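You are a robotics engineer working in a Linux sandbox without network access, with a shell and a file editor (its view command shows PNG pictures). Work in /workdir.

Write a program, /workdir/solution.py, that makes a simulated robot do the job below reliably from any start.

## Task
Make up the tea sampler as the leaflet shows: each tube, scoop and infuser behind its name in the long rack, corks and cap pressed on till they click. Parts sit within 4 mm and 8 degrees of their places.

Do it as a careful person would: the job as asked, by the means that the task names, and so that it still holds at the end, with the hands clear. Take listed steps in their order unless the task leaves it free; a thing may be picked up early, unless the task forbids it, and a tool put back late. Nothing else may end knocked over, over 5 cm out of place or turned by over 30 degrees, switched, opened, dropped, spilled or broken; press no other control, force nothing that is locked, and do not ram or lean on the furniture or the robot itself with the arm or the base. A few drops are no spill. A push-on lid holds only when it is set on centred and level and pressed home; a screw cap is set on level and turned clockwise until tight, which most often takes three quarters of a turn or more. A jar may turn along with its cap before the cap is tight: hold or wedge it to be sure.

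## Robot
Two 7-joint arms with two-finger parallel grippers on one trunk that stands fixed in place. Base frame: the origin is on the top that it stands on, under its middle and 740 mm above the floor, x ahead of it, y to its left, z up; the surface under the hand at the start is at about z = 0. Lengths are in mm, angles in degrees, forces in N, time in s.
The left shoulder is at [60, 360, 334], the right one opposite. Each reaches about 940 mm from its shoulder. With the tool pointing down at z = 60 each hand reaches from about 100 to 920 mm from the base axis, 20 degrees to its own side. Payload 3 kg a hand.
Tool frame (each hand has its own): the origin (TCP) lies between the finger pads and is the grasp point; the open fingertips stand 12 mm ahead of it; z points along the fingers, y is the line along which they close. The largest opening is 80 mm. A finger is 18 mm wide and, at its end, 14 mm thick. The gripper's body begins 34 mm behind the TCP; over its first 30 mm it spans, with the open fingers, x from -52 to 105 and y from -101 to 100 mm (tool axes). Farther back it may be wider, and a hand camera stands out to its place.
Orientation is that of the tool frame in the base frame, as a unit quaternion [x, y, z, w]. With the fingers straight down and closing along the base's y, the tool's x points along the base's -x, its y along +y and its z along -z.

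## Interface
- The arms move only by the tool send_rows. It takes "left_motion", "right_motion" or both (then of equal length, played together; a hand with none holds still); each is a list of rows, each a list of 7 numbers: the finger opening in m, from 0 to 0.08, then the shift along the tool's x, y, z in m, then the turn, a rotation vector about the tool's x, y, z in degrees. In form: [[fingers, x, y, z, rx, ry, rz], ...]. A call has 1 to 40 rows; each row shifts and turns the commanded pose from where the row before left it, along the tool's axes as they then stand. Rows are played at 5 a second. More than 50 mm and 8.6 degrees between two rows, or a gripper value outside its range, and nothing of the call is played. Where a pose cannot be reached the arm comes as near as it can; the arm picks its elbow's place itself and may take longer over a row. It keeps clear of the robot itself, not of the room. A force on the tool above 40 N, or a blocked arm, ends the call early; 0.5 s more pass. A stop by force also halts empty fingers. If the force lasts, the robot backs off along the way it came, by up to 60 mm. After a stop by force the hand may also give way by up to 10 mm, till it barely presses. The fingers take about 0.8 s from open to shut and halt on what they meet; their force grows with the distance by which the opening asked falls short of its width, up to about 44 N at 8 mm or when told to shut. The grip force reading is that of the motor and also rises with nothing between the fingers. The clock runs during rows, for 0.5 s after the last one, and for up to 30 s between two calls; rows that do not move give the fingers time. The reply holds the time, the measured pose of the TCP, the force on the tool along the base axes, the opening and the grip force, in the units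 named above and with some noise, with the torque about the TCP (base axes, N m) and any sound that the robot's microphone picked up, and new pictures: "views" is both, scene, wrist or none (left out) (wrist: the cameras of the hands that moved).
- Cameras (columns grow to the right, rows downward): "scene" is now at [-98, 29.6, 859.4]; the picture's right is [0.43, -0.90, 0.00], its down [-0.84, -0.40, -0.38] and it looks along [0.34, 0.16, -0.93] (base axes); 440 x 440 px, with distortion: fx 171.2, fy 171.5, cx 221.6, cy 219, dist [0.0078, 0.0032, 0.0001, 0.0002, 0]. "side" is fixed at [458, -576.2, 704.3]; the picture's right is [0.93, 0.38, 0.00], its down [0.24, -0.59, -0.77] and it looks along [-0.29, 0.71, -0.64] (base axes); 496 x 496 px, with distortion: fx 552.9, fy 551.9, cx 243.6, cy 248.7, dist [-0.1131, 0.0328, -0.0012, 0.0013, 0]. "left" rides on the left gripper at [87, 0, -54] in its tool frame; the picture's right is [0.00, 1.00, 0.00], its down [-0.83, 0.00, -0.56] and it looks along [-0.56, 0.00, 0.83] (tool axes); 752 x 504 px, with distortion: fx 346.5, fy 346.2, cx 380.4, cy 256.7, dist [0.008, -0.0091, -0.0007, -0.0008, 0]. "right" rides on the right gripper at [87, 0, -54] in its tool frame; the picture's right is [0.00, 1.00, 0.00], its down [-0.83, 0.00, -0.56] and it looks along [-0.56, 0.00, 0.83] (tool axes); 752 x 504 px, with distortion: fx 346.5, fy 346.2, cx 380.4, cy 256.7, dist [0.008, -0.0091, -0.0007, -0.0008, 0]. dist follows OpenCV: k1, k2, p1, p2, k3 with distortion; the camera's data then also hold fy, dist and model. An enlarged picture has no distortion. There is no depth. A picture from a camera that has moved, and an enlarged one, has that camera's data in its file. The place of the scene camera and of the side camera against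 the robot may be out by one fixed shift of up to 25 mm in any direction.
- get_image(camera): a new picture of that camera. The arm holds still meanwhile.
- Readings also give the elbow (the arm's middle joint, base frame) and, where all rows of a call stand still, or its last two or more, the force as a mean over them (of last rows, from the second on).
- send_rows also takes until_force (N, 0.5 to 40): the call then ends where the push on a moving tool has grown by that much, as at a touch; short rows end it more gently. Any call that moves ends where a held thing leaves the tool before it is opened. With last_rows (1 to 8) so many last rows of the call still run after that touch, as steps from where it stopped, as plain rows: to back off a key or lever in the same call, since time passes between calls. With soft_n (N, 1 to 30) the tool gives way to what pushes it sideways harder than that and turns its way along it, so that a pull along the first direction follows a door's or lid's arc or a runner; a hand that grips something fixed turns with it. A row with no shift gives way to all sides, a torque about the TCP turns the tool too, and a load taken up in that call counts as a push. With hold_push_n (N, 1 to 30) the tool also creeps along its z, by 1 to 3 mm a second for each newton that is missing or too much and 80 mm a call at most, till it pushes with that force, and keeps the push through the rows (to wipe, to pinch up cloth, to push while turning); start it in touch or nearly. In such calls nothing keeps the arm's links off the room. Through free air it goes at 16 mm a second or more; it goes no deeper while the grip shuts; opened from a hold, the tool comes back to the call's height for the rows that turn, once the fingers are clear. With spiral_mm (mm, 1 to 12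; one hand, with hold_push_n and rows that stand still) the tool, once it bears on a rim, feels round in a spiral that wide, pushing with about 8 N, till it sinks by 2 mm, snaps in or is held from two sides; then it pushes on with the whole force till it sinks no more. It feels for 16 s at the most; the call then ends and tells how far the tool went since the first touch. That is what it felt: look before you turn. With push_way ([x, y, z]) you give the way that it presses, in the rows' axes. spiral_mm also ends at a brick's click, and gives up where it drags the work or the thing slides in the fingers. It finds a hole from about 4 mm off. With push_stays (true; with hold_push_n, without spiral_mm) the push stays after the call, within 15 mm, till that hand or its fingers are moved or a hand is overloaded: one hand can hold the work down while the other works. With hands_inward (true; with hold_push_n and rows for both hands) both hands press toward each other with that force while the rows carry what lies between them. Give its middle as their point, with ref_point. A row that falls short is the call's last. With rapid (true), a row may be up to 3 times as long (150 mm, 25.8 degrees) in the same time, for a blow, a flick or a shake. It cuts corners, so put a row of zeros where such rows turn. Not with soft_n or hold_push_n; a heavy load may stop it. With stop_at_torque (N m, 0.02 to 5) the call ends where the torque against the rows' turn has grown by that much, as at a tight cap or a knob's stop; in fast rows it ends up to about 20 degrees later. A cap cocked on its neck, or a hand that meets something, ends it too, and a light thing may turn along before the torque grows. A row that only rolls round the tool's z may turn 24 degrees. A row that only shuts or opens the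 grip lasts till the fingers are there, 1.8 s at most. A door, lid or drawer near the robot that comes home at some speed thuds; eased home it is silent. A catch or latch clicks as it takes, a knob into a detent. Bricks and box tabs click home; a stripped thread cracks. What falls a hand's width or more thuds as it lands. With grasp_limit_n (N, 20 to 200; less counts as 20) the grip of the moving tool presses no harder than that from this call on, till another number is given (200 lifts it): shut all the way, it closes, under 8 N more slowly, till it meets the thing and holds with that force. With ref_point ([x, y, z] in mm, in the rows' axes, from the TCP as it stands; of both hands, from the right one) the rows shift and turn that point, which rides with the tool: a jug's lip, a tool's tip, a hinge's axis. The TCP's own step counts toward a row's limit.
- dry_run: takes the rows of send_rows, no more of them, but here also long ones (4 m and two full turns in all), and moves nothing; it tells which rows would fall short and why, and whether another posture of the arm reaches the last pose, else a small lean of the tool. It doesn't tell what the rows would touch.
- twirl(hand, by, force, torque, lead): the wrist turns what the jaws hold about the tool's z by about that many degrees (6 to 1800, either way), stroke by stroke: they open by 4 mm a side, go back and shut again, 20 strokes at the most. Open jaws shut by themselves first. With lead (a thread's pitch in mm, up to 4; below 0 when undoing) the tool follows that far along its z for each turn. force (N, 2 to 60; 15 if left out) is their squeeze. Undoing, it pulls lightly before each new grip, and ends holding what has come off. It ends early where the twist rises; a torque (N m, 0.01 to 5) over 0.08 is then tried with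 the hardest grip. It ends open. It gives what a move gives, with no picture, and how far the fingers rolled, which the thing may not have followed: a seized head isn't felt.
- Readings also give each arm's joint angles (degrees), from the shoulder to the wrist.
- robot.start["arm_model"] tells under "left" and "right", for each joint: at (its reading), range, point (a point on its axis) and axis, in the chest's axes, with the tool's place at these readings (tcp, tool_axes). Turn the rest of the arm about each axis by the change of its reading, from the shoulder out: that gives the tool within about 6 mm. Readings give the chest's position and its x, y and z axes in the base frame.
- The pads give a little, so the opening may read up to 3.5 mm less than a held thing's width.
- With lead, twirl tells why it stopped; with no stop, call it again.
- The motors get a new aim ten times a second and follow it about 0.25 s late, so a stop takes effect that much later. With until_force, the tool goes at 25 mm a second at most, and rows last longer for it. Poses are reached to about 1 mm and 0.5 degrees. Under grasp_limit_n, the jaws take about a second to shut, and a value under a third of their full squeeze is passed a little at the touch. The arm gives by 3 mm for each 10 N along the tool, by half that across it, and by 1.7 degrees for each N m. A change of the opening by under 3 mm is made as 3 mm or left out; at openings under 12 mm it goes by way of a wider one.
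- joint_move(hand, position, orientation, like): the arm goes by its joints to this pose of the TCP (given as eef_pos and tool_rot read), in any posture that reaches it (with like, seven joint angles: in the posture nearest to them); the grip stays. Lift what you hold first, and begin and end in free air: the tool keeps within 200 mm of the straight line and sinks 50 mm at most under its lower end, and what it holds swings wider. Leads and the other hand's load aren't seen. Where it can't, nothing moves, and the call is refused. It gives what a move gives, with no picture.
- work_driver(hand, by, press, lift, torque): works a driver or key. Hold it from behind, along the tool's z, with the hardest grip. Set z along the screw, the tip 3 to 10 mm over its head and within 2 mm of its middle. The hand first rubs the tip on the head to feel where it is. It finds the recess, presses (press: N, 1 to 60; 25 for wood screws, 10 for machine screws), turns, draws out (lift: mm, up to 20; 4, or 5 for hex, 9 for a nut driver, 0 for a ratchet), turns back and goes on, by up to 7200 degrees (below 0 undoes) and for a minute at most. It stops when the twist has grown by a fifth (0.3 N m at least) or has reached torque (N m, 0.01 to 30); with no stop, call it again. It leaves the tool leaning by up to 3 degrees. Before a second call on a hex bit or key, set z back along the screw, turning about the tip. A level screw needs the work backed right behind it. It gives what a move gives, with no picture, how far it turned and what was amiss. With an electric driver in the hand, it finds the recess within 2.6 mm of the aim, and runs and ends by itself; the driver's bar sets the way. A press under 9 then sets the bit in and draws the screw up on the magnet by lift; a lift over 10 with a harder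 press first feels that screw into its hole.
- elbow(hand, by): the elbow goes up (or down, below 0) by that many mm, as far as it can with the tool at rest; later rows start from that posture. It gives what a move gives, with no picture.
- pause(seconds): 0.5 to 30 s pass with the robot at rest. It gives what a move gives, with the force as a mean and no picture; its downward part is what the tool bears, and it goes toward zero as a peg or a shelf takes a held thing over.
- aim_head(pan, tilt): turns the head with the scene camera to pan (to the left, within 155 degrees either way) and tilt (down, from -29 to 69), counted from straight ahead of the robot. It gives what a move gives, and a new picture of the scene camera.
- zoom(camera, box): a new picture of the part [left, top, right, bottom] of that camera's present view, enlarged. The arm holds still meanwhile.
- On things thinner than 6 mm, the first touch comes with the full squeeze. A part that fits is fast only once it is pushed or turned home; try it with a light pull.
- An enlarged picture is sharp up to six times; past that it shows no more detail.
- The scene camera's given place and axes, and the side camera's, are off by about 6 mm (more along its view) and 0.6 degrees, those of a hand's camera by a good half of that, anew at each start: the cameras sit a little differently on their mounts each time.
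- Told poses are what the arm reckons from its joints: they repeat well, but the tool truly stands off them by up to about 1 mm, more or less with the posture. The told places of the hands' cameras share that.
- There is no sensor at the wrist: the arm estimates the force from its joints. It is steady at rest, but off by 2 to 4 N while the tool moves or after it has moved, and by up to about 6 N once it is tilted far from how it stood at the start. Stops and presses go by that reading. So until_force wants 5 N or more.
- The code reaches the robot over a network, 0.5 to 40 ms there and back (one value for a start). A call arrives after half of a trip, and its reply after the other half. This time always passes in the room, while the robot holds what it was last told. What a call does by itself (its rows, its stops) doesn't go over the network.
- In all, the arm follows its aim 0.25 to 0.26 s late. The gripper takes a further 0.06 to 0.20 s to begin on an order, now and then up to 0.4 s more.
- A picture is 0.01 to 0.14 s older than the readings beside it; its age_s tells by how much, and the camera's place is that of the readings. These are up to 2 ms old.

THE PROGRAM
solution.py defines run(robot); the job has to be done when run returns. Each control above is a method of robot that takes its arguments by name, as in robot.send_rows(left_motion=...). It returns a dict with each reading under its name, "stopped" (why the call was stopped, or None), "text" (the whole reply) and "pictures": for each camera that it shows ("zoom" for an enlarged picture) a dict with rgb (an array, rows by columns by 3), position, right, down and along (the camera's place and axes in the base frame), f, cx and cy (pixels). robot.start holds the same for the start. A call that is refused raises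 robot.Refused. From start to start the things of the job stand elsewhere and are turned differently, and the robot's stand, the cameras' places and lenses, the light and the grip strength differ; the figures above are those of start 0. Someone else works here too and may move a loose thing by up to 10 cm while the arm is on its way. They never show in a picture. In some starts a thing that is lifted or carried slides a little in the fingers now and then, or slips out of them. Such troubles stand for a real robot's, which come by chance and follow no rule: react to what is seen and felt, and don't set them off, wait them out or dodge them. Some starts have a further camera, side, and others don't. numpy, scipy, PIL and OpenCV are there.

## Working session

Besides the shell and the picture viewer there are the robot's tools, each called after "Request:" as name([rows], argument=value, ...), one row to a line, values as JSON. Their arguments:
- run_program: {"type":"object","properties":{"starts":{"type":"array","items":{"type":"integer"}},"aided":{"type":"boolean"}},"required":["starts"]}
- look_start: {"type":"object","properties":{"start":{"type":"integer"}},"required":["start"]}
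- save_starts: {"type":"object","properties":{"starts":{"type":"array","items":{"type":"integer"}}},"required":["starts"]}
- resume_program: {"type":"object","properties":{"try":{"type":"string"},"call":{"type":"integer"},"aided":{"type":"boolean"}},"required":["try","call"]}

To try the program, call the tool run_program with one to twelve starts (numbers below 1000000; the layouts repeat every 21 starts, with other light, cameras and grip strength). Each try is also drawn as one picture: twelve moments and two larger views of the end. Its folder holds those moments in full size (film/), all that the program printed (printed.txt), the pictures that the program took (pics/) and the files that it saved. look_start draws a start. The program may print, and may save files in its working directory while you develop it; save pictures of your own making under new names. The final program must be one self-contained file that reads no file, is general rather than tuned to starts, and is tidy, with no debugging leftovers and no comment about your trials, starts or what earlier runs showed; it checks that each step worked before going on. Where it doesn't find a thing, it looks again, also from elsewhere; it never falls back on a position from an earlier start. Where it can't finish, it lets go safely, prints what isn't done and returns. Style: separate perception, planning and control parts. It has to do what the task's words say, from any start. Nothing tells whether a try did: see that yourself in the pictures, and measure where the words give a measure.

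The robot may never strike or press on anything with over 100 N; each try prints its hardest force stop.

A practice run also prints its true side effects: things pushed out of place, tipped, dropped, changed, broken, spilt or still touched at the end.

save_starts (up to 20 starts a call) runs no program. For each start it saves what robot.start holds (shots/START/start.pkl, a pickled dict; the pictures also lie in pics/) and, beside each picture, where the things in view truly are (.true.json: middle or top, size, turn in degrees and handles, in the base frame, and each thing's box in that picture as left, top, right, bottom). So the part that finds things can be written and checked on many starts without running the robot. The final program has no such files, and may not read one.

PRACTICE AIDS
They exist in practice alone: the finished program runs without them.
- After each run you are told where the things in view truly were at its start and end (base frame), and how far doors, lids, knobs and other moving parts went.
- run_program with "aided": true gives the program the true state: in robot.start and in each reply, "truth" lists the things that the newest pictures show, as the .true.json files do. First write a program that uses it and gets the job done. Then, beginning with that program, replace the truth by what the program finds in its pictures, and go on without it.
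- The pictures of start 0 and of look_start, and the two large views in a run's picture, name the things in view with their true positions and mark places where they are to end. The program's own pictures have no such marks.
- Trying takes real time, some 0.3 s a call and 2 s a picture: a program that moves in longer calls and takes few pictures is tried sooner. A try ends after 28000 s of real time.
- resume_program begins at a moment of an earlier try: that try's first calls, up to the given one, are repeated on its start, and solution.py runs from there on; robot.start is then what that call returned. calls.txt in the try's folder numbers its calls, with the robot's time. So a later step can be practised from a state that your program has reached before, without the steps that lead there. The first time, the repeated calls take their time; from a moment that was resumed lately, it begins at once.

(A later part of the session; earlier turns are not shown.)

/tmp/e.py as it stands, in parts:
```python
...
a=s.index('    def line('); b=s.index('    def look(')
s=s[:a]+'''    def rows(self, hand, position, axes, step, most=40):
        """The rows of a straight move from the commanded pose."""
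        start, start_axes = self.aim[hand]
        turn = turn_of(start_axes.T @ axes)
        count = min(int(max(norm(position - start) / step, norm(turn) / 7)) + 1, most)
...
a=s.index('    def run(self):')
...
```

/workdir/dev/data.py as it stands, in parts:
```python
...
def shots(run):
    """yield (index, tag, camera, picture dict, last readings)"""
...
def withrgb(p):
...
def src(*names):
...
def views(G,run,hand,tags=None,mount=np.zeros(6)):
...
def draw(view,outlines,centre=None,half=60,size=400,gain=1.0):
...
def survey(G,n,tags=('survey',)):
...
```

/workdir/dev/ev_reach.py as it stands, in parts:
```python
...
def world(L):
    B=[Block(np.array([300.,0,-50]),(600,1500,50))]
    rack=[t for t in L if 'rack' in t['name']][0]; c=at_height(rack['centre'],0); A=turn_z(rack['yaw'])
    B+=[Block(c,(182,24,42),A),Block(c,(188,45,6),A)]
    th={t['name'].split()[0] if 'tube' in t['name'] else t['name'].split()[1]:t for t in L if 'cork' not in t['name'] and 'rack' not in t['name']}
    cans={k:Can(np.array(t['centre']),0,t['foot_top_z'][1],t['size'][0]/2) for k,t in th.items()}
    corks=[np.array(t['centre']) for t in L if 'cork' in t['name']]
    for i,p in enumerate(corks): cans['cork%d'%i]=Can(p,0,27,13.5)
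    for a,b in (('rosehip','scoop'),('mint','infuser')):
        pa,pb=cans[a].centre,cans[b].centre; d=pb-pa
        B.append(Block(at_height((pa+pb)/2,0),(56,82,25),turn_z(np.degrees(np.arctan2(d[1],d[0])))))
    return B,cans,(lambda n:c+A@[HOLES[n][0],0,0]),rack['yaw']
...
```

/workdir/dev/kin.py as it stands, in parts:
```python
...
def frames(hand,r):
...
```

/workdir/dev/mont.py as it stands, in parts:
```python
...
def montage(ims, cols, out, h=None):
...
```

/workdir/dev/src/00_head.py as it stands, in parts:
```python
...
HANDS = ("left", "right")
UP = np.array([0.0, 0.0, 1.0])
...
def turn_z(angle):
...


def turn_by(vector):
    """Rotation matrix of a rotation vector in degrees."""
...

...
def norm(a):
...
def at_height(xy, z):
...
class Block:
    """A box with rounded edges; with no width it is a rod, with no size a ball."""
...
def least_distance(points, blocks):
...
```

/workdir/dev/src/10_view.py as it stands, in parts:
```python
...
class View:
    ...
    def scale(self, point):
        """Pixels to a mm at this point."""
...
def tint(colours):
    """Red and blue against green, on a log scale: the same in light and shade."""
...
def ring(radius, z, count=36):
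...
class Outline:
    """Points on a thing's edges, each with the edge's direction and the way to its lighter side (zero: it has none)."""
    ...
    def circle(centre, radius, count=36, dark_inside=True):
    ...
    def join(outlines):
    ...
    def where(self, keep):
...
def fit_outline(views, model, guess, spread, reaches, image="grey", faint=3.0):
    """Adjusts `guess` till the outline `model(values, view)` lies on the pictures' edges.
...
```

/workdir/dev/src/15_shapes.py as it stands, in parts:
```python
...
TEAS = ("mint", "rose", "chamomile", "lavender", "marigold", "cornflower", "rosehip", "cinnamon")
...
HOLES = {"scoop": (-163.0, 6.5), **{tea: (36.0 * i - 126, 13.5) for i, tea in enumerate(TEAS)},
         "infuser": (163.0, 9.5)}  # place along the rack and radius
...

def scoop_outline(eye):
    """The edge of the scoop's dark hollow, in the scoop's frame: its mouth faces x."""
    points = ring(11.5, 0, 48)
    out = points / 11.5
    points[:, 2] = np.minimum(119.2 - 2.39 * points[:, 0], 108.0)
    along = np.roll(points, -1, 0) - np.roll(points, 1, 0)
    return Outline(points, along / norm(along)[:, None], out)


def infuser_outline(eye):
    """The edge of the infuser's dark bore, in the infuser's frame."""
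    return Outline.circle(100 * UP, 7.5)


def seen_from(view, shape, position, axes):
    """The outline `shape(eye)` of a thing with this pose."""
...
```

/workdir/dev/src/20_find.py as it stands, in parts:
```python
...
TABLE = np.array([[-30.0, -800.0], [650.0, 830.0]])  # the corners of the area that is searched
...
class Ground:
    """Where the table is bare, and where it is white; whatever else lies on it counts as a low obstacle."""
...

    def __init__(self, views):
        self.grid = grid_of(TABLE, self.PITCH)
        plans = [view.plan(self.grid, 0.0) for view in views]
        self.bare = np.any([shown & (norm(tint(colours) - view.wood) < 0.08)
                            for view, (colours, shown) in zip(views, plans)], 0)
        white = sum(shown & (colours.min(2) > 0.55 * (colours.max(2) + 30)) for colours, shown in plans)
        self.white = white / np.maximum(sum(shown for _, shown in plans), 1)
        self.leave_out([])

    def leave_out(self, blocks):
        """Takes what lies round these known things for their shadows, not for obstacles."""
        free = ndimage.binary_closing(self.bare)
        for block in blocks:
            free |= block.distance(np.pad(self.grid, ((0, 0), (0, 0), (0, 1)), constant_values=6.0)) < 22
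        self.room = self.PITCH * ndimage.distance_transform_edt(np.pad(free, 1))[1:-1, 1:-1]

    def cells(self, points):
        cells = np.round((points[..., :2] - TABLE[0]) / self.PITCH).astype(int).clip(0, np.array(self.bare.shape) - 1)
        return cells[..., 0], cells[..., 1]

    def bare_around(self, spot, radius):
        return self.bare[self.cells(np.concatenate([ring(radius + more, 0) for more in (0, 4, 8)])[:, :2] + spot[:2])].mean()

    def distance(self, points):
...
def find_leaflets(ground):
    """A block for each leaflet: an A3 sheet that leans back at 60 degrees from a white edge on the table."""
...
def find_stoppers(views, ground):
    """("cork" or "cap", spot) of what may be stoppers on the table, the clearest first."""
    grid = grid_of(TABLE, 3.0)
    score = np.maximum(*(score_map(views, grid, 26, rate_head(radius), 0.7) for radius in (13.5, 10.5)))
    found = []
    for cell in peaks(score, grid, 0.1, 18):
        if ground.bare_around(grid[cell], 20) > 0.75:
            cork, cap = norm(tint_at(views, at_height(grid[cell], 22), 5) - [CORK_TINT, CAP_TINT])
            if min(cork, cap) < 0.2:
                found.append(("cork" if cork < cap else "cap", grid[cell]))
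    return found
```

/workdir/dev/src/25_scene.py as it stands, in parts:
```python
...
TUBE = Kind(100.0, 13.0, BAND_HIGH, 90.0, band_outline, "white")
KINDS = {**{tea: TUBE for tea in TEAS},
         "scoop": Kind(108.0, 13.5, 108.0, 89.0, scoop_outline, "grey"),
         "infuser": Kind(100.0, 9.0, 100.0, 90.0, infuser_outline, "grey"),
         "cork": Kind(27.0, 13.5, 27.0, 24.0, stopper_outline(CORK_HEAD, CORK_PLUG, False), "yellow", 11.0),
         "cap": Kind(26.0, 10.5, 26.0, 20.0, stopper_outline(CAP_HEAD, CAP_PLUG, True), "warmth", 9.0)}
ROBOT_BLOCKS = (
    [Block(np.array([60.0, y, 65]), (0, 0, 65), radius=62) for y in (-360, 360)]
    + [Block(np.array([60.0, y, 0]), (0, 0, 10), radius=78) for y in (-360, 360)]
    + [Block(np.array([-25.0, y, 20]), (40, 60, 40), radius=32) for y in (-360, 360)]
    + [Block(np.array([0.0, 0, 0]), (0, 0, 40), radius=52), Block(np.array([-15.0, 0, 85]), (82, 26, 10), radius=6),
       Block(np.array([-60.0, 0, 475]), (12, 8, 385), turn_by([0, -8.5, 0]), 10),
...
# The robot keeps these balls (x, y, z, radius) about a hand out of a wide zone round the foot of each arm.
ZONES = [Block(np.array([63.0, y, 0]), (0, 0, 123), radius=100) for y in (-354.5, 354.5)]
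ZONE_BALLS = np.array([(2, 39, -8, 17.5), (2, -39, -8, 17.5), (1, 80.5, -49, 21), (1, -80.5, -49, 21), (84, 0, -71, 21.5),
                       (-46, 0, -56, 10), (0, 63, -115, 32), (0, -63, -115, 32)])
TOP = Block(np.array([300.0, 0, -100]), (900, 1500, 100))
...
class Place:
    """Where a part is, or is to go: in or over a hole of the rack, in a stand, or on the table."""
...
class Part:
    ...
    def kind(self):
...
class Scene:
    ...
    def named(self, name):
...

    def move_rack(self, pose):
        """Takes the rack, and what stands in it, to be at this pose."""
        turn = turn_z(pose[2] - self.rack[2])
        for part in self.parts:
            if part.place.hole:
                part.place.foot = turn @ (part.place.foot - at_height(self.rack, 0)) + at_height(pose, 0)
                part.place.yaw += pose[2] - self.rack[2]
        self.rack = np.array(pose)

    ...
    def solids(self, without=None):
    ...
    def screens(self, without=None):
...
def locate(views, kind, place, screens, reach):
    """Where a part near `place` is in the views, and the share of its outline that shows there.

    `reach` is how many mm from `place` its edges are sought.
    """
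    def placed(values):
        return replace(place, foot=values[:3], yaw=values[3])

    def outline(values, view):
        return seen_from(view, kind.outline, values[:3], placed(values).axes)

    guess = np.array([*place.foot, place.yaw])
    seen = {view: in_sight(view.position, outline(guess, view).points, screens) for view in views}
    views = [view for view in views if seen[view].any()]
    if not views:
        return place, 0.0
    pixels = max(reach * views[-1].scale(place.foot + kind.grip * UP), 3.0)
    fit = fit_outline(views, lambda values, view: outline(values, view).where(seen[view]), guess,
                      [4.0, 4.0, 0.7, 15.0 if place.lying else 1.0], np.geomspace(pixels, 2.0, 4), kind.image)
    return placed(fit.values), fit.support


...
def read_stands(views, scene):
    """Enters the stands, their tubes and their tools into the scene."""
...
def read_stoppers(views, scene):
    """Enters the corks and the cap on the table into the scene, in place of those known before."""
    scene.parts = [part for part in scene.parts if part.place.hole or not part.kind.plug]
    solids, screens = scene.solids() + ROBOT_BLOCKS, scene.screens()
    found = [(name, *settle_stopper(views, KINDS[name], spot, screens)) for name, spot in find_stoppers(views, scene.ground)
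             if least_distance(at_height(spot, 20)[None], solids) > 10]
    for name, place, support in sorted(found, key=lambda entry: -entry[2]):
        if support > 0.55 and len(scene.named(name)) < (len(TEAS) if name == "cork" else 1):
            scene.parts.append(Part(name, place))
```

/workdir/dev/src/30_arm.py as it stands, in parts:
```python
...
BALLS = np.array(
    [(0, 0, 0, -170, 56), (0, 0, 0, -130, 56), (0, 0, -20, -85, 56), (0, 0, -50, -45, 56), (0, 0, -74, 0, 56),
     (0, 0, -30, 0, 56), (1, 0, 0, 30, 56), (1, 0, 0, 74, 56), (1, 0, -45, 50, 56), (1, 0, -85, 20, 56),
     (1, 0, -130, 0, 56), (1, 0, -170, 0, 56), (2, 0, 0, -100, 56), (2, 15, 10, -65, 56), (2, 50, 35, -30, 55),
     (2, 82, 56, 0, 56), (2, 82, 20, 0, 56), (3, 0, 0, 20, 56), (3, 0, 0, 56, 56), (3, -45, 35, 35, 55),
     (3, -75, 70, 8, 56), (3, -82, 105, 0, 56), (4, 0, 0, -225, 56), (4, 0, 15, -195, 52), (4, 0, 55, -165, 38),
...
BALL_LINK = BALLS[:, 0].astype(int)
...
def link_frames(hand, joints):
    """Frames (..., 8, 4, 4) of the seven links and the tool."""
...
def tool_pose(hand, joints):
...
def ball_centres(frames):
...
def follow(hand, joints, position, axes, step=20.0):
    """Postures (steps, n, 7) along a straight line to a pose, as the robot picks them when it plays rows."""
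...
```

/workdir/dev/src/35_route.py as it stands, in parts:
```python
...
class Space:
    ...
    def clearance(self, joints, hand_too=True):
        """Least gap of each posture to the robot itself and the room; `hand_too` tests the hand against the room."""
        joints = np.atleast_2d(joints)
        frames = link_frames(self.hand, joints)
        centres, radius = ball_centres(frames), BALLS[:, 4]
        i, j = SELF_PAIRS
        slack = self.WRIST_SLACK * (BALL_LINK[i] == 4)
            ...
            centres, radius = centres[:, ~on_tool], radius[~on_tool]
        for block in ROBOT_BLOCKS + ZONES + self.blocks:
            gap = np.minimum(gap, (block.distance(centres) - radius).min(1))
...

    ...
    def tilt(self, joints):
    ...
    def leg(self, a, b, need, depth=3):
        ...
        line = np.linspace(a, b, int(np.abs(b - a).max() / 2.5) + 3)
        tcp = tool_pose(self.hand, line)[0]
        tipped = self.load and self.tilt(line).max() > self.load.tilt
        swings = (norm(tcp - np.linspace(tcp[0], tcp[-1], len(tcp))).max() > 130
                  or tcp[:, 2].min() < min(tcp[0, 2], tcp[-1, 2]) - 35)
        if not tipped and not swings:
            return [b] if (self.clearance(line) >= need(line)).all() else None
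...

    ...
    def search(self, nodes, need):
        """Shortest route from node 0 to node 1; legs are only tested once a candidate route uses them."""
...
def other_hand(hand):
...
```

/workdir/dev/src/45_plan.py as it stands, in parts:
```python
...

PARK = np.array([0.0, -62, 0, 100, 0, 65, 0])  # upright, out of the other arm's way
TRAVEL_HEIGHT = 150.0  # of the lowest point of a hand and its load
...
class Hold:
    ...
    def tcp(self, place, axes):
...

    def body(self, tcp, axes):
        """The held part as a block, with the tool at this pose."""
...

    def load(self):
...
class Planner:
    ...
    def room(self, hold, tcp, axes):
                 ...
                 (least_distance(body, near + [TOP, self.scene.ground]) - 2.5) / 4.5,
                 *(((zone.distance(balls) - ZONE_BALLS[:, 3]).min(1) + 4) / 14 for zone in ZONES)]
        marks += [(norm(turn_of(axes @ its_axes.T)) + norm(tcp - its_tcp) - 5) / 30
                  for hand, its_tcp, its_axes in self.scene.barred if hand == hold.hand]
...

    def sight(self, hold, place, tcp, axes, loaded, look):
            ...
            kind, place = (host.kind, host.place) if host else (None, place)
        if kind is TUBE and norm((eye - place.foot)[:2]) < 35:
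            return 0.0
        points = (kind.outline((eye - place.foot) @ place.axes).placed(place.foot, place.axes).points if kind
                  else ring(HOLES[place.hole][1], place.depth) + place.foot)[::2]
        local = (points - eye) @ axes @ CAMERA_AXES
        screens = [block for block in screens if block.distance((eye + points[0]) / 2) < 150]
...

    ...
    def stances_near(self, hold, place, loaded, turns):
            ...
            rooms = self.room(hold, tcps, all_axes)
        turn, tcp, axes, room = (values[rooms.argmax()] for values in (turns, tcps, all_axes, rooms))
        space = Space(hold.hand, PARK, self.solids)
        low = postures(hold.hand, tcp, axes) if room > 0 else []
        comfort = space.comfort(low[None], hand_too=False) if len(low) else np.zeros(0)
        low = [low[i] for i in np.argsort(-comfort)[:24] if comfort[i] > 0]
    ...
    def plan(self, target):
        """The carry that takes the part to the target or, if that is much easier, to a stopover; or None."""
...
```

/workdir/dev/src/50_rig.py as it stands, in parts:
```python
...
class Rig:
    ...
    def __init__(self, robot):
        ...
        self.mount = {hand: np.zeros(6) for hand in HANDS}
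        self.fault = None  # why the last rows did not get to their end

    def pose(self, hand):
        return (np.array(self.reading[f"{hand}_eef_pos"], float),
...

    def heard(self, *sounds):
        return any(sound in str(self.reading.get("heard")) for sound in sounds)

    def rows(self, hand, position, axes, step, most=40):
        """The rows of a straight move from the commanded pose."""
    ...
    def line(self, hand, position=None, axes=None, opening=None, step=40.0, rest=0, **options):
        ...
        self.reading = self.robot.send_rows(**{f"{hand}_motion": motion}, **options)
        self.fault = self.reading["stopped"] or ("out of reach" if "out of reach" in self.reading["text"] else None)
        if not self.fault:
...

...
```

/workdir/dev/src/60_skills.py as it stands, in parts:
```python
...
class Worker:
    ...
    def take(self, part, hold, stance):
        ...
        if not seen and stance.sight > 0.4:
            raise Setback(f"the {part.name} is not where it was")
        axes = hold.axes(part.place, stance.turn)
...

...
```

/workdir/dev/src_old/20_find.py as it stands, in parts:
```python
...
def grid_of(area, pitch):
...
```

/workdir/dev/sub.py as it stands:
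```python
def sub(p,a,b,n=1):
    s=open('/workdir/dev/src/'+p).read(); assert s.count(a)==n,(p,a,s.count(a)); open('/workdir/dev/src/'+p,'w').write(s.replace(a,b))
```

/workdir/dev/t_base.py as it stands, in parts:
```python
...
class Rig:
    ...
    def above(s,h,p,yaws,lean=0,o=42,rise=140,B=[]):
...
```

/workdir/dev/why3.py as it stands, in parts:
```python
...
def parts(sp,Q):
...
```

```bash
cd /workdir; cat > dev/an27.py <<'E'
import sys,re; sys.path.insert(0,'dev')
from data import *
exec(src()); np.set_printoptions(precision=0,suppress=True,linewidth=200)
for s in (52,53):
    log=pickle.load(open('runs/017_start%d/log.pkl'%s,'rb')); last=None; n=0
    for c,(name,k,r,t) in enumerate(log):
        if 'left_eef_pos' in r: last=r
        if name=='dry_run' and 'fall short' in r['text']:
            h='left' if 'left_motion' in k else 'right'; q=np.array(last[h+'_joint angles']); p=np.array(last[h+'_eef_pos']); A=Rotation.from_quat(last[h+'_tool_rot']).as_matrix()
            row=int(re.search(r'row (\d+)',r['text']).group(1)); short=float(re.search(r'short by ([\d.]+)',r['text']).group(1))
            for m in k[h+'_motion'][:row]: p=p+A@np.array(m[1:4])*1000; A=A@turn_by(m[4:])
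            p=p+short*UP; qq=follow(h,q,p,A)[-1,0]; C=ball_centres(link_frames(h,qq)); O=ball_centres(link_frames(other_hand(h),np.array(last[other_hand(h)+'_joint angles'])))
            zb=ZONE_BALLS[:,:3]@A.T+p; zg=np.min([z.distance(zb) for z in ZONES],0)-ZONE_BALLS[:,3]
            mv=np.where(BALL_LINK>=2)[0]; G=np.array([b.distance(C[mv])-BALLS[mv,4] for b in ROBOT_BLOCKS+ZONES]); i,j=np.unravel_index(G.argmin(),G.shape)
            D=norm(C[mv][:,None]-O)-BALLS[mv,4][:,None]-BALLS[:,4]; a,b=np.unravel_index(D.argmin(),D.shape)
            print(s,c,p,'z',(A[:,2]*100),'x',A[:,0]*100,'zone',zg,'blk',i,BALLS[mv[j]],round(G.min()),'other',BALLS[mv[a]],BALLS[b],round(D.min()),np.array(last[other_hand(h)+'_joint angles'])[:2]); n+=1
            if n>5: break
E
python3 dev/an27.py
```

```text
52 559 [ 149. -248.   95.] z [-25.  -7. -97.] x [ 93.  25. -26.] zone [  5.  48.   5.  84. 104.  10.  32.  85.] blk 10 [  7.   0.  80. -56.  27.] 1 other [ 4.  0. 82.  0. 50.] [ 1.  0.  0. 74. 56.] 38 [ -0. -62.]
52 563 [ 148. -248.   85.] z [ -3. -28. -96.] x [  5.  96. -29.] zone [ 48.   5.  83.   5. 105.   9.  84.  30.] blk 10 [  7. -36.   0. -60.  26.] 1 other [ 5. 88. 38.  0. 46.] [ 1.  0.  0. 74. 56.] 42 [ -0. -62.]
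52 566 [ 148. -248.   82.] z [ -1. -26. -97.] x [  5.  96. -26.] zone [ 47.   4.  82.   3. 103.   6.  80.  26.] blk 10 [  7. -36.   0. -60.  26.] -2 other [ 5. 88. 38.  0. 46.] [ 1.  0.  0. 74. 56.] 35 [ -0. -62.]
52 569 [ 148. -248.   82.] z [ -1. -26. -97.] x [  5.  96. -26.] zone [ 47.   4.  82.   3. 103.   6.  80.  26.] blk 10 [  7. -36.   0. -60.  26.] -2 other [ 5. 88. 38.  0. 46.] [ 1.  0.  0. 74. 56.] 35 [ -0. -62.]
52 572 [ 148. -248.   82.] z [ -1. -26. -97.] x [  5.  96. -26.] zone [ 47.   4.  82.   3. 103.   6.  80.  26.] blk 10 [  7. -36.   0. -60.  26.] -2 other [ 5. 88. 38.  0. 46.] [ 1.  0.  0. 74. 56.] 35 [ -0. -62.]
52 575 [ 148. -248.   82.] z [ -1. -26. -97.] x [  5.  96. -26.] zone [ 47.   4.  82.   3. 103.   6.  80.  26.] blk 10 [  7. -36.   0. -60.  26.] -2 other [ 5. 88. 38.  0. 46.] [ 1.  0.  0. 74. 56.] 35 [ -0. -62.]
53 45 [134. 241.  87.] z [  0.  34. -94.] x [ -0. -94. -34.] zone [  5.  44.  10.  80. 106.   9.  37.  84.] blk 11 [  7. -36.   0. -60.  26.] 1 other [  5.  88. -10.   0.  46.] [ 1.  0.  0. 74. 56.] 46 [  0. -62.]
53 49 [134. 242.  82.] z [  0.  34. -94.] x [ -0. -94. -34.] zone [  4.  43.  10.  79. 106.   7.  35.  82.] blk 11 [  7. -36.   0. -60.  26.] -1 other [  7. -36.   0. -60.  26.] [   0.    0.    0. -170.   56.] 47 [  0. -62.]
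53 52 [134. 242.  82.] z [  0.  34. -94.] x [ -0. -94. -34.] zone [  4.  43.  10.  79. 106.   7.  35.  82.] blk 11 [  7. -36.   0. -60.  26.] -1 other [  7. -36.   0. -60.  26.] [   0.    0.    0. -170.   56.] 47 [  0. -62.]
53 55 [134. 242.  82.] z [  0.  34. -94.] x [ -0. -94. -34.] zone [  4.  43.  10.  79. 106.   7.  35.  82.] blk 11 [  7. -36.   0. -60.  26.] -1 other [  7. -36.   0. -60.  26.] [   0.    0.    0. -170.   56.] 47 [  0. -62.]
53 58 [134. 242.  82.] z [  0.  34. -94.] x [ -0. -94. -34.] zone [  4.  43.  10.  79. 106.   7.  35.  82.] blk 11 [  7. -36.   0. -60.  26.] -1 other [  7. -36.   0. -60.  26.] [   0.    0.    0. -170.   56.] 47 [  0. -62.]
53 61 [134. 242.  82.] z [  0.  34. -94.] x [ -0. -94. -34.] zone [  4.  43.  10.  79. 106.   7.  35.  82.] blk 11 [  7. -36.   0. -60.  26.] -1 other [  7. -36.   0. -60.  26.] [   0.    0.    0. -170.   56.] 47 [  0. -62.]
```

```bash
cd /workdir; cat >> dev/data.py <<'E'
def mounts(run):
    import re
    t=open(run+'/notes.txt').read(); m=re.findall(r'calibrated \[([^\]]*)\]',t); return {h:np.array(x.replace(',',' ').split(),float)[:6] for h,x in zip(('right','left'),m)}
def view_at(G,run,*calls):
    M=mounts(run); out={}
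    for i,t,c,p,r in shots(run):
        if i in calls and c in M:
            v=G['View'](withrgb(p),np.array(r[c+'_eef_pos']),r[c+'_width'],M[c]); v.index=i; v.r=r; v.hand=c; out[i]=v
    return [out[i] for i in calls]
E
cat > dev/an28.py <<'E'
import sys,re; sys.path.insert(0,'dev')
from data import *; from mont import montage
exec(src()); np.set_printoptions(precision=2,suppress=True,linewidth=200)
ims=[]
for s,c,name in ((42,111,'rose'),(45,92,'rose'),(46,72,'rose'),(51,73,'rose'),(49,564,'scoop'),(54,522,'scoop')):
    run='runs/017_start%d'%s
    for v in view_at(globals(),run,c-2,c):
        T=[t for t in v.r['truth'] if name+' ' in t['name']+' ']
        if not T: print(s,v.index,'none',[t['name'] for t in v.r['truth']][:3]); ims.append(cv2.resize(v.rgb[...,::-1].astype(np.uint8),(300,300))); continue
        t=T[0]; pl=Place(at_height(t['centre'],6),t['yaw']+180*0)
        K=KINDS[name]
        if name=='scoop': pl=max((replace(pl,yaw=pl.yaw+a) for a in (0,90,180,270)),key=lambda p:locate([v],K,p,[TOP],3.5)[1])
        p2,su=locate([v],K,pl,[TOP],3.5); print(s,v.index,t['centre'],p2.foot,round(su,2))
        ims.append(draw(v,[seen_from(v,K.outline,pl.foot,pl.axes)],half=int(30*v.scale(pl.foot+80*UP))+5,size=300,gain=1.2))
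montage(ims,4,'v/a.png')
E
python3 dev/an28.py
```

```text
42 109 [176.0, 466.0, 56.0] [176. 466.   6.] 0.0
42 111 [176.0, 466.0, 56.0] [175.76 465.42   5.66] 0.37
45 90 [164.0, 587.0, 56.0] [164. 587.   6.] 0.0
45 92 [164.0, 587.0, 56.0] [164.44 586.36   5.83] 0.43
46 70 [294.0, 512.0, 56.0] [294. 512.   6.] 0.0
46 72 [294.0, 512.0, 56.0] [294.72 511.54   5.89] 0.43
51 71 [153.0, 516.0, 56.0] [153. 516.   6.] 0.0
51 73 [153.0, 516.0, 56.0] [152.59 515.69   5.97] 0.33
49 562 [325.0, 278.0, 60.0] [325.32 277.4    5.96] 0.73
49 564 [325.0, 278.0, 60.0] [325.61 277.32   6.06] 0.4
54 520 [387.0, 444.0, 60.0] [387. 444.   6.] 0.0
54 522 [387.0, 444.0, 60.0] [388.56 443.91   6.27] 0.35
```

View /workdir/v/a.png

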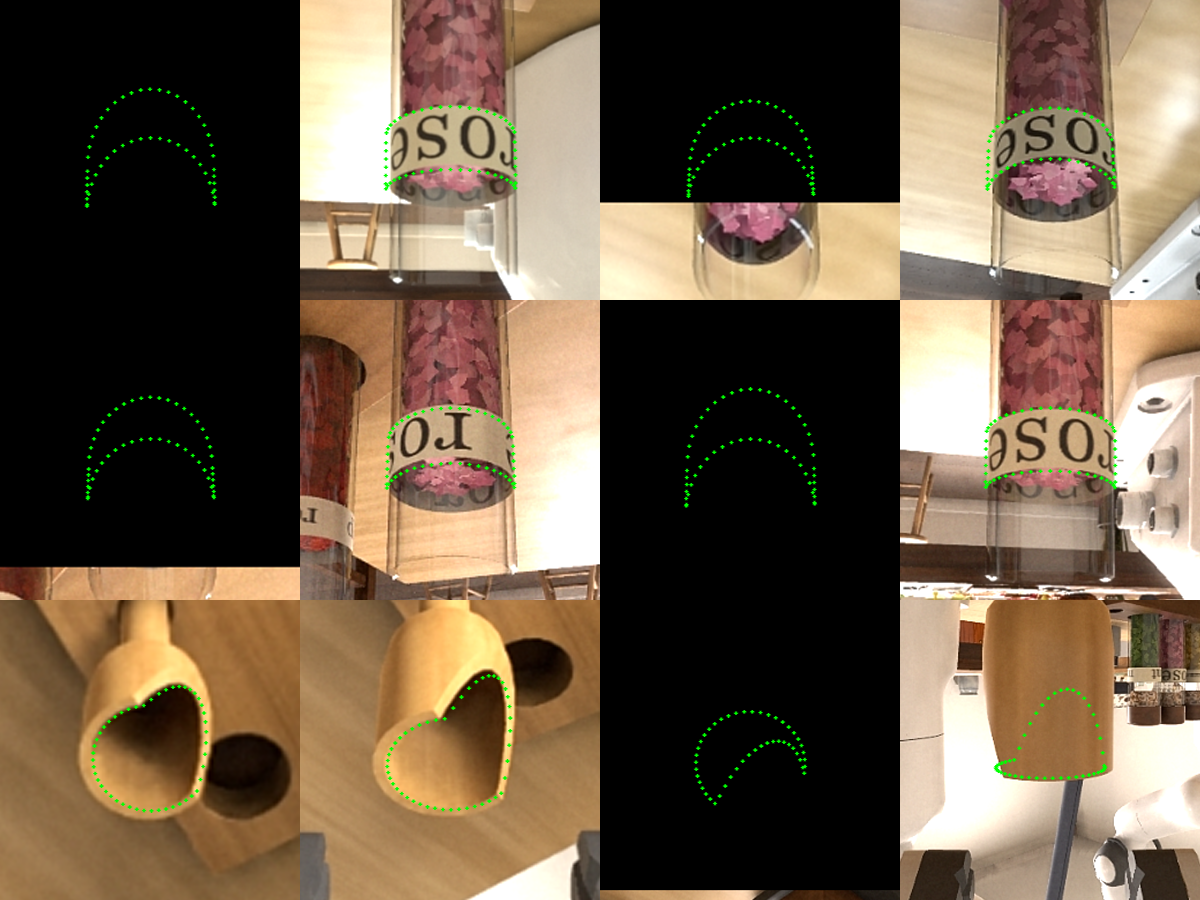

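```bash
cd /workdir; cat > dev/an29.py <<'E'
import re,glob,sys,numpy as np
for d in sorted(sum((glob.glob('runs/%s_start*'%a) for a in sys.argv[1:]),[])):
    L=open(d+'/notes.txt').read().split('\n'); out=[]
    for l in L:
        if ' CARRY ' in l or ' EARLY ' in l: out.append([l.split()[2][:4],re.search(r"\('(\w)\w+', (-?\d+)",l).group(2),0,None])
        m=re.match(r'\d+ feel \((.*?)\) \[(.*?)\]',l)
        if m: out[-1][2]+=1; out[-1][3]=m.group(1).replace(' ','')+'z'+m.group(2).split()[2]
    print(d[5:8],d.split('start')[1],len(out),' '.join('%s%s:%d(%s)'%tuple(o) for o in out if o[2]>1 or (o[3] and float(o[3].split('z')[1])>2.5)))
E
python3 dev/an29.py 017
```

```text
017 42 6 
017 44 14 
017 45 23 scoo30:11(-2.6,-1.7z0.3)
017 46 12 
017 49 20 
017 51 4 
017 52 29 
017 53 11 
017 54 21 
017 55 18 cork-45:1(0,0z3.2)
017 57 16 lave30:1(0,0z17.7)
017 61 18 scoo0:34(-5.1,0z17.6)
```

```bash
cd /workdir; cat > dev/an30.py <<'E'
import sys,re; sys.path.insert(0,'dev')
from data import *
exec(src()); np.set_printoptions(precision=2,suppress=True,linewidth=200)
def loc(views, kind, place, reach, k):
    def placed(values): return replace(place, foot=values[:3], yaw=values[3])
    def outline(values, view): return seen_from(view, kind.outline, values[:3], placed(values).axes)
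    sc=views[-1].scale(place.foot + kind.grip * UP)
    fit = fit_outline(views, outline, [*place.foot, place.yaw],[4.0, 4.0, 0.7, 1.0], np.geomspace(max(reach*sc,3), max(2.0,k*sc), 4), kind.image)
    return fit.values[:3], fit.support
rng=np.random.default_rng(0); res={}
for run in sorted(glob.glob('runs/017_start*')):
    L=open(run+'/notes.txt').read().split('\n'); want={}
    for a,l in enumerate(L):
        if ' grip ' in l or 'not where it was' in l:
            b=max(i for i in range(a) if ' see ' in L[i]); want[int(L[b].split()[0])]=L[b].split()[2]
    for v in view_at(globals(),run,*want):
        name=want[v.index]; K=KINDS[name]; key='tube' if K is TUBE else name
        T=[t for t in v.r['truth'] if name+' ' in t['name']+' ' and norm(np.array(t['centre'][:2])-v.tcp[:2])<6]
        if not T: continue
        t=T[0]; pl=Place(at_height(t['centre'],t['foot_top_z'][0]),t['yaw']+180)
        a=rng.uniform(0,360); far=replace(pl,foot=pl.foot+turn_z(a)[:,0]*rng.uniform(8,30))
        row=[]
        for k in (0,0.9,1.3):
            p,s=loc([v],K,pl,3.5,k); row+=[s,norm((p-pl.foot)[:2]),loc([v],K,far,3.5,k)[1]]
        res.setdefault(key,[]).append(row)
for k,r in res.items():
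    r=np.array(r); print(k,len(r))
    for j in range(3): print('  sup',np.sort(r[:,3*j])[:7],'med',np.median(r[:,3*j]).round(2),'err',np.percentile(r[:,3*j+1],[50,95,100]),'false',np.sort(r[:,3*j+2])[::-1][:5])
E
OMP_NUM_THREADS=1 python3 dev/an30.py
```

```text
cork 47
  sup [0.6  0.66 0.69 0.71 0.71 0.74 0.75] med 0.83 err [0.54 1.59 3.48] false [0.43 0.43 0.4  0.4  0.35]
  sup [0.63 0.74 0.77 0.77 0.78 0.8  0.8 ] med 0.86 err [0.64 1.7  3.24] false [0.54 0.51 0.46 0.43 0.42]
  sup [0.71 0.8  0.84 0.85 0.86 0.86 0.86] med 0.91 err [0.63 1.85 3.4 ] false [0.57 0.57 0.55 0.54 0.54]
tube 83
  sup [0.19 0.33 0.33 0.37 0.41 0.43 0.43] med 0.87 err [0.56 1.48 2.14] false [0.5  0.39 0.39 0.35 0.35]
  sup [0.46 0.54 0.57 0.61 0.61 0.61 0.61] med 0.91 err [0.54 1.49 3.04] false [0.54 0.5  0.43 0.43 0.41]
  sup [0.59 0.61 0.61 0.63 0.63 0.63 0.65] med 0.94 err [0.56 1.4  2.72] false [0.59 0.52 0.52 0.52 0.5 ]
scoop 9
  sup [0.12 0.17 0.17 0.21 0.21 0.23 0.29] med 0.21 err [1.72 2.44 2.59] false [0.36 0.29 0.27 0.25 0.21]
  sup [0.15 0.19 0.19 0.21 0.27 0.29 0.33] med 0.27 err [2.13 2.53 2.56] false [0.38 0.36 0.35 0.29 0.27]
  sup [0.15 0.19 0.25 0.29 0.35 0.35 0.38] med 0.35 err [2.23 2.44 2.45] false [0.4  0.38 0.35 0.33 0.33]
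infuser 2
  sup [1. 1.] med 1.0 err [0.5  0.55 0.55] false [0.31 0.28]
  sup [1. 1.] med 1.0 err [0.49 0.59 0.6 ] false [0.31 0.28]
  sup [1. 1.] med 1.0 err [0.51 0.52 0.52] false [0.33 0.33]
```

```bash
cd /workdir; cat > /tmp/e1.py <<'E'
import sys; sys.path.insert(0,'/workdir/dev')
from sub import sub
# planning
sub('45_plan.py','PARK = np.array([0.0, -62, 0, 100, 0, 65, 0])','PARK = np.array([0.0, -45, 0, 80, 0, 70, 0])')
sub('35_route.py','''        tcp = tool_pose(self.hand, line)[0]
        tipped = self.load and self.tilt(line).max() > self.load.tilt
        swings = (norm(tcp - np.linspace(tcp[0], tcp[-1], len(tcp))).max() > 130
                  or tcp[:, 2].min() < min(tcp[0, 2], tcp[-1, 2]) - 35)
''','''        frames = link_frames(self.hand, line)
        tcp, elbow = frames[:, 7, :3, 3], frames[:, 3, :3, 3]
        tipped = self.load and self.tilt(line).max() > self.load.tilt
        swings = (norm(tcp - np.linspace(tcp[0], tcp[-1], len(tcp))).max() > 130
                  or tcp[:, 2].min() < min(tcp[0, 2], tcp[-1, 2]) - 35
                  or elbow[0, 2] - elbow[-1, 2] > 50)  # the robot would choose a posture with a higher elbow
''')
sub('25_scene.py','''ZONES = [Block(np.array([63.0, y, 0]), (0, 0, 123), radius=100) for y in (-354.5, 354.5)]
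''','''ZONES = {hand: [Block(np.array([63.0, 354.5 * side, 0]), (0, 0, 123), radius=radius) for side, radius in ((own, 100), (-own, 107))]
         for hand, own in zip(HANDS, (1, -1))}
''')
sub('35_route.py','ROBOT_BLOCKS + ZONES + self.blocks','ROBOT_BLOCKS + ZONES[self.hand] + self.blocks')
sub('45_plan.py','for zone in ZONES)]','for zone in ZONES[hold.hand])]')
sub('45_plan.py','norm(tcp - its_tcp) - 5) / 30','norm((tcp - its_tcp)[:, :2]) - 10) / 30')
sub('45_plan.py','''        points = (kind.outline((eye - place.foot) @ place.axes).placed(place.foot, place.axes).points if kind
                  else ring(HOLES[place.hole][1], place.depth) + place.foot)[::2]
''','''        outline = (kind.outline((eye - place.foot) @ place.axes) if kind
                   else Outline.circle(place.depth * UP, HOLES[place.hole][1]))
        if not outline.lighter.any():
            return 0.0
        points = outline.placed(place.foot, place.axes).points[::2]
''')
sub('45_plan.py','''        if kind is TUBE and norm((eye - place.foot)[:2]) < 35:
            return 0.0
''','''        if kind is TUBE and norm((eye - place.foot)[:2]) < 35:
            return 0.0
''')
sub('15_shapes.py','''    """The edge of the scoop's dark hollow, in the scoop's frame: its mouth faces x."""''','''    """The edge of the scoop's dark hollow, in the scoop's frame: its mouth faces x. It shows only from above."""''')
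sub('15_shapes.py','return Outline(points, along / norm(along)[:, None], out)','return Outline(points, along / norm(along)[:, None], out * looks_in(eye, 108))')
sub('15_shapes.py','''    return Outline.circle(100 * UP, 7.5)
''','''    rim = Outline.circle(100 * UP, 7.5)
    return replace(rim, lighter=rim.lighter * looks_in(eye, 100))
''')
sub('15_shapes.py','''def scoop_outline(eye):''','''def looks_in(eye, height):
    """Whether the eye is high enough to see into an opening at this height."""
    return eye[2] - height > 0.4 * norm(eye[:2])


def scoop_outline(eye):''')
sub('25_scene.py','''    pixels = max(reach * views[-1].scale(place.foot + kind.grip * UP), 3.0)
''','''    reaches = np.maximum(np.array([reach, 0.9]) * views[-1].scale(place.foot + kind.grip * UP), [3.0, 2.0])
''')
sub('25_scene.py','np.geomspace(pixels, 2.0, 4), kind.image)','np.geomspace(*reaches, 4), kind.image)')
sub('45_plan.py','''        turn, tcp, axes, room = (values[rooms.argmax()] for values in (turns, tcps, all_axes, rooms))
''','''        turn, tcp, axes, room = (values[rooms.argmax()] for values in (turns, tcps, all_axes, rooms))
        if self.part.name == "scoop" and abs(np.sin(np.radians(turn))) > 0.6:
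            room = min(room, 0.15)  # a pad on the cut-away side holds it askew
''')
E
python3 /tmp/e1.py; cat > /tmp/pk.py <<'E'
import sys; sys.path.insert(0,'dev')
from data import *
exec(src()); np.set_printoptions(precision=0,suppress=True)
for q in ([0.0, -62, 0, 100, 0, 65, 0],PARK):
    F=link_frames('right',np.array(q)); print(F[3,:3,3],F[5,:3,3],F[7,:3,3],F[7,:3,2]*100)
E
python3 /tmp/pk.py; export OMP_NUM_THREADS=1; (python3 dev/plan_test.py $(seq 21 30) > /tmp/p1.txt 2>&1 &) ; timeout 570 python3 dev/plan_test.py $(seq 31 41) > /tmp/p2.txt 2>&1; cat /tmp/p1.txt /tmp/p2.txt
```

```text
[-180. -360.  555.] [  -9. -360.  909.] [ 213. -360.  948.] [ 97.   0. -22.]
[-105. -360.  616.] [  48. -360.  978.] [ 270. -360. 1009.] [ 97.   0. -26.]
0 200 kR30(4, 3)! kR-30! kL> scL-45(0.15)
1 102 scL(0.15)
2 116 kL-55> scL25(0.15)
10 110 scR(0.15)
11 207 kR30(4, 3)! laL50(0.49) kR-20(0.46) scL-20(0.15)
12 127 kL-55(4, 3)(0.36)> scL60(0.15)
13 114 kL-45> scL-55(0.15)
```

```bash
cd /workdir; pkill -f plan_test; cat > /tmp/e2.py <<'E'
import sys; sys.path.insert(0,'/workdir/dev')
from sub import sub
sub('45_plan.py','''        if self.part.name == "scoop" and abs(np.sin(np.radians(turn))) > 0.6:
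            room = min(room, 0.15)  # a pad on the cut-away side holds it askew
''','')
sub('45_plan.py','''    def body(self, tcp, axes):''','''    def skew(self, turn):
        """How far the part's foot stands off along the tool's y: a pad on its cut-away side holds the scoop aslant."""
        return 4.5 * np.sin(np.radians(turn)) ** 3 * (self.kind is KINDS["scoop"])

    def body(self, tcp, axes):''')
# ground
sub('20_find.py','''    def __init__(self, views):
        self.grid = grid_of(TABLE, self.PITCH)
        plans = [view.plan(self.grid, 0.0) for view in views]
        self.bare = np.any([shown & (norm(tint(colours) - view.wood) < 0.08)
                            for view, (colours, shown) in zip(views, plans)], 0)
        white = sum(shown & (colours.min(2) > 0.55 * (colours.max(2) + 30)) for colours, shown in plans)
        self.white = white / np.maximum(sum(shown for _, shown in plans), 1)
        self.leave_out([])

    def leave_out(self, blocks):
        """Takes what lies round these known things for their shadows, not for obstacles."""
        free = ndimage.binary_closing(self.bare)
        for block in blocks:
            free |= block.distance(np.pad(self.grid, ((0, 0), (0, 0), (0, 1)), constant_values=6.0)) < 22
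        self.room = self.PITCH * ndimage.distance_transform_edt(np.pad(free, 1))[1:-1, 1:-1]
''','''    def __init__(self, views):
        self.grid = grid_of(TABLE, self.PITCH)
        plans = [view.plan(self.grid, 0.0) for view in views]
        white = sum(shown & (colours.min(2) > 0.55 * (colours.max(2) + 30)) for colours, shown in plans)
        self.white = white / np.maximum(sum(shown for _, shown in plans), 1)
        self.bare, self.known = np.zeros((2,) + self.white.shape, bool)
        self.update(views, [])

    def update(self, views, blocks):
        """Takes in more views, and known things: what lies close round those is their shadow, not an obstacle."""
        for view in views:
            colours, shown = view.plan(self.grid, 0.0)
            self.bare |= shown & (norm(tint(colours) - view.wood) < 0.08)
        for block in blocks:
            self.known |= block.distance(np.pad(self.grid, ((0, 0), (0, 0), (0, 1)), constant_values=6.0)) < 22
        free = ndimage.binary_closing(self.bare) | self.known
        self.room = self.PITCH * ndimage.distance_transform_edt(np.pad(free, 1))[1:-1, 1:-1]
''')
sub('20_find.py','''    def bare_around(self, spot, radius):
        return self.bare[self.cells(np.concatenate([ring(radius + more, 0) for more in (0, 4, 8)])[:, :2] + spot[:2])].mean()
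''','''    def free_around(self, spot, radius):
        cells = self.cells(np.concatenate([ring(radius + more, 0) for more in (0, 4, 8)])[:, :2] + spot[:2])
        return (self.bare | self.known)[cells].mean()
''')
sub('20_find.py','ground.bare_around(','ground.free_around(')
sub('25_scene.py','''    solids, screens = scene.solids() + ROBOT_BLOCKS, scene.screens()
''','''    solids, screens = scene.solids() + ROBOT_BLOCKS, scene.screens()
    scene.ground.update(views, scene.solids()[2:] + ROBOT_BLOCKS)
''')
sub('25_scene.py','''            scene.parts.append(Part(name, place))
''','''            scene.parts.append(Part(name, place))
    scene.ground.update([], scene.solids()[2:])
''')
E
python3 /tmp/e2.py; cat > dev/surv_test.py <<'E'
import sys,time; sys.path.insert(0,'dev')
from data import *
exec(src()); np.set_printoptions(precision=2,suppress=True,linewidth=200)
for n in map(int,sys.argv[1:]):
    V,T,pose=survey(globals(),n); old=pickle.load(open('dev/sc%d.pkl'%n,'rb')); t0=time.time()
    sc=Scene(); sc.rack=old.rack; sc.ground=Ground(V); sc.leaflets=find_leaflets(sc.ground); read_stands(V,sc)
    log=[]; _s=settle_stopper
    def settle_stopper(*a):
        r=_s(*a); log.append(round(r[1],2)); return r
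    read_stoppers(V,sc); settle_stopper=_s
    d=max(min(norm(p.middle-o.middle) for o in old.named(p.name)) for p in sc.parts)
    print(n%21,len(sc.parts),len(sc.leaflets),'lying',sum(p.place.lying for p in sc.parts),'moved',round(d,1),np.array(sorted(log)[::-1][7:]),round(time.time()-t0),flush=True)
    pickle.dump(sc,open('dev/sd%d.pkl'%n,'wb'))
E
export OMP_NUM_THREADS=1; (python3 dev/surv_test.py $(seq 21 30) > /tmp/p1.txt 2>&1 &) ; timeout 570 python3 dev/surv_test.py $(seq 31 41) > /tmp/p2.txt 2>&1; cat /tmp/p1.txt /tmp/p2.txt
```

```text
0 19 2 lying 0 moved 0.0 [0.94 0.91 0.5  0.42 0.4  0.26] 13
1 19 2 lying 0 moved 0.0 [0.98 0.98 0.64 0.62 0.54 0.53 0.53 0.49 0.47 0.47 0.46 0.46 0.45 0.45 0.34] 26
2 19 2 lying 0 moved 0.0 [0.94 0.93 0.65 0.53 0.52 0.51 0.51 0.5  0.5  0.5  0.48 0.41 0.35] 23
3 19 2 lying 0 moved 0.0 [0.96 0.94 0.59 0.54 0.51 0.51 0.49 0.46 0.39 0.17 0.09] 21
4 19 2 lying 1 moved 0.0 [0.95 0.81 0.62 0.5  0.5  0.48 0.48 0.47 0.47 0.45 0.45] 21
5 19 2 lying 0 moved 0.0 [0.84 0.82 0.48 0.47 0.45 0.43 0.43 0.42 0.42 0.4 ] 21
6 19 2 lying 0 moved 0.0 [0.96 0.95 0.64 0.61 0.52 0.47 0.47 0.46 0.46 0.46 0.46 0.46 0.45 0.43 0.35] 25
7 19 2 lying 1 moved 0.0 [0.85 0.61 0.43 0.43 0.43 0.42 0.41 0.4  0.36] 19
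8 19 2 lying 0 moved 0.0 [0.97 0.97 0.52 0.52 0.51 0.5  0.48 0.48 0.46 0.45 0.45 0.44 0.4 ] 22
9 19 2 lying 0 moved 0.0 [0.91 0.88 0.62 0.56 0.54 0.54 0.53 0.51 0.49 0.48 0.48 0.48 0.47 0.47] 25
10 19 2 lying 0 moved 0.0 [0.92 0.92 0.58 0.56 0.55 0.52 0.52 0.49 0.47 0.44] 19
11 19 2 lying 0 moved 0.0 [0.85 0.82 0.59 0.52 0.51 0.5  0.49 0.48 0.46 0.43 0.39 0.37] 25
12 19 2 lying 0 moved 0.0 [0.81 0.78 0.58 0.54 0.53 0.47 0.46 0.46 0.45 0.44 0.39 0.32] 24
13 19 2 lying 0 moved 0.0 [0.86 0.85 0.62 0.51 0.51 0.49 0.47 0.47 0.46 0.46 0.39] 21
14 19 2 lying 0 moved 0.0 [0.71 0.71 0.59 0.59 0.5  0.47 0.46 0.44 0.44 0.42 0.41 0.41] 30
15 19 2 lying 1 moved 0.0 [0.98 0.96 0.58 0.49 0.48 0.47 0.47 0.47 0.47 0.47 0.26 0.09] 21
16 19 2 lying 1 moved 0.0 [0.91 0.87 0.6  0.58 0.52 0.52 0.51 0.5  0.48 0.47 0.47 0.46 0.46 0.45 0.4  0.32 0.26] 29
17 19 2 lying 0 moved 0.0 [0.96 0.93 0.67 0.58 0.53 0.5  0.49 0.47 0.46 0.38] 18
18 19 2 lying 0 moved 0.0 [0.93 0.89 0.49 0.48 0.47 0.44 0.44 0.43 0.38] 17
19 19 2 lying 0 moved 0.0 [0.94 0.93 0.6  0.56 0.49 0.46 0.46 0.44 0.44 0.43 0.43] 20
20 19 2 lying 0 moved 0.0 [0.91 0.91 0.75 0.58 0.58 0.56 0.55 0.54 0.5  0.48 0.48 0.48 0.46 0.43 0.39 0.25] 26
```

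```bash
cd /workdir; cat > /tmp/e3.py <<'E'
import sys; sys.path.insert(0,'/workdir/dev')
from sub import sub
sub('20_find.py','''    def free_around(self, spot, radius):
        cells = self.cells(np.concatenate([ring(radius + more, 0) for more in (0, 4, 8)])[:, :2] + spot[:2])
        return (self.bare | self.known)[cells].mean()
''','''    def free_around(self, spot, beside_things):
        """Whether the table is bare all round this spot or, if `beside_things` will do, taken by known things."""
        cells = self.cells(np.concatenate([ring(radius, 0) for radius in (20, 24, 28)])[:, :2] + spot[:2])
        return (self.bare[cells] | (self.known[cells] & beside_things)).mean() > 0.75
''')
sub('20_find.py','if ground.free_around(grid[cell], 20) > 0.75:','if ground.free_around(grid[cell], True):')
sub('25_scene.py','''    found = [(name, *settle_stopper(views, KINDS[name], spot, screens)) for name, spot in find_stoppers(views, scene.ground)
             if least_distance(at_height(spot, 20)[None], solids) > 10]
    for name, place, support in sorted(found, key=lambda entry: -entry[2]):
        if support > 0.55 and len(scene.named(name)) < (len(TEAS) if name == "cork" else 1):
            scene.parts.append(Part(name, place))
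''','''    spots = [(name, spot) for name, spot in find_stoppers(views, scene.ground)
             if least_distance(at_height(spot, 20)[None], solids) > 10]
    for in_the_open, enough in ((True, 0.55), (False, 0.77)):
        found = [(name, *settle_stopper(views, KINDS[name], spot, screens)) for name, spot in spots
                 if name in scene.missing() and scene.ground.free_around(spot, False) == in_the_open]
        for name, place, support in sorted(found, key=lambda entry: -entry[2]):
            if support > enough and name in scene.missing():
                scene.parts.append(Part(name, place))
''')
sub('25_scene.py','''    def move_rack(self, pose):''','''    def missing(self):
        """The names of the parts that are yet to be found."""
        return [name for name in KINDS if len(self.named(name)) < (len(TEAS) if name == "cork" else 1)]

    def move_rack(self, pose):''')
sub('50_rig.py','''        self.fault = None  # why the last rows did not get to their end
''','''        self.fault = None  # why the last rows did not get to their end
        self.clicked = False  # set when a click is heard
''')
sub('50_rig.py','''    def heard(self, *sounds):
        return any(sound in str(self.reading.get("heard")) for sound in sounds)

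''','')
sub('50_rig.py','''        self.fault = self.reading["stopped"] or''','''        self.clicked |= any(sound in str(self.reading.get("heard")) for sound in ("snap", "click"))
        self.fault = self.reading["stopped"] or''')
E
python3 /tmp/e3.py; python3 - <<'E'
import pickle
log=pickle.load(open('/workdir/runs/017_start57/log.pkl','rb'))
print([ (t['name'],t['centre'][2]) for t in log[-1][2].get('truth',[])] or [(t['name'][:9],t['centre'][2]) for l in log[::-1] if l[2].get('truth') for t in l[2]['truth']][:30])
print([t['name'] for t in log[0][2]['truth']])
E
```

```text
[('sampler rack', 21.0), ('mint tube', 62.0), ('rose tube', 62.0), ('chamomile tube', 62.0), ('lavender tube', 62.0), ('marigold tube', 62.0), ('cornflower tube', 62.0), ('rosehip tube', 62.0), ('cinnamon tube', 62.0), ('tea scoop', 60.0), ('stick infuser', 56.0), ('cork stopper', 114.0), ('cork stopper', 114.0), ('cork stopper', 114.0), ('cork stopper', 114.0), ('cork stopper', 115.0)]
['sampler rack', 'mint tube', 'rose tube', 'chamomile tube', 'lavender tube', 'marigold tube', 'cornflower tube', 'rosehip tube', 'cinnamon tube', 'tea scoop', 'stick infuser', 'cork stopper', 'cork stopper', 'cork stopper', 'cork stopper', 'cork stopper']
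```

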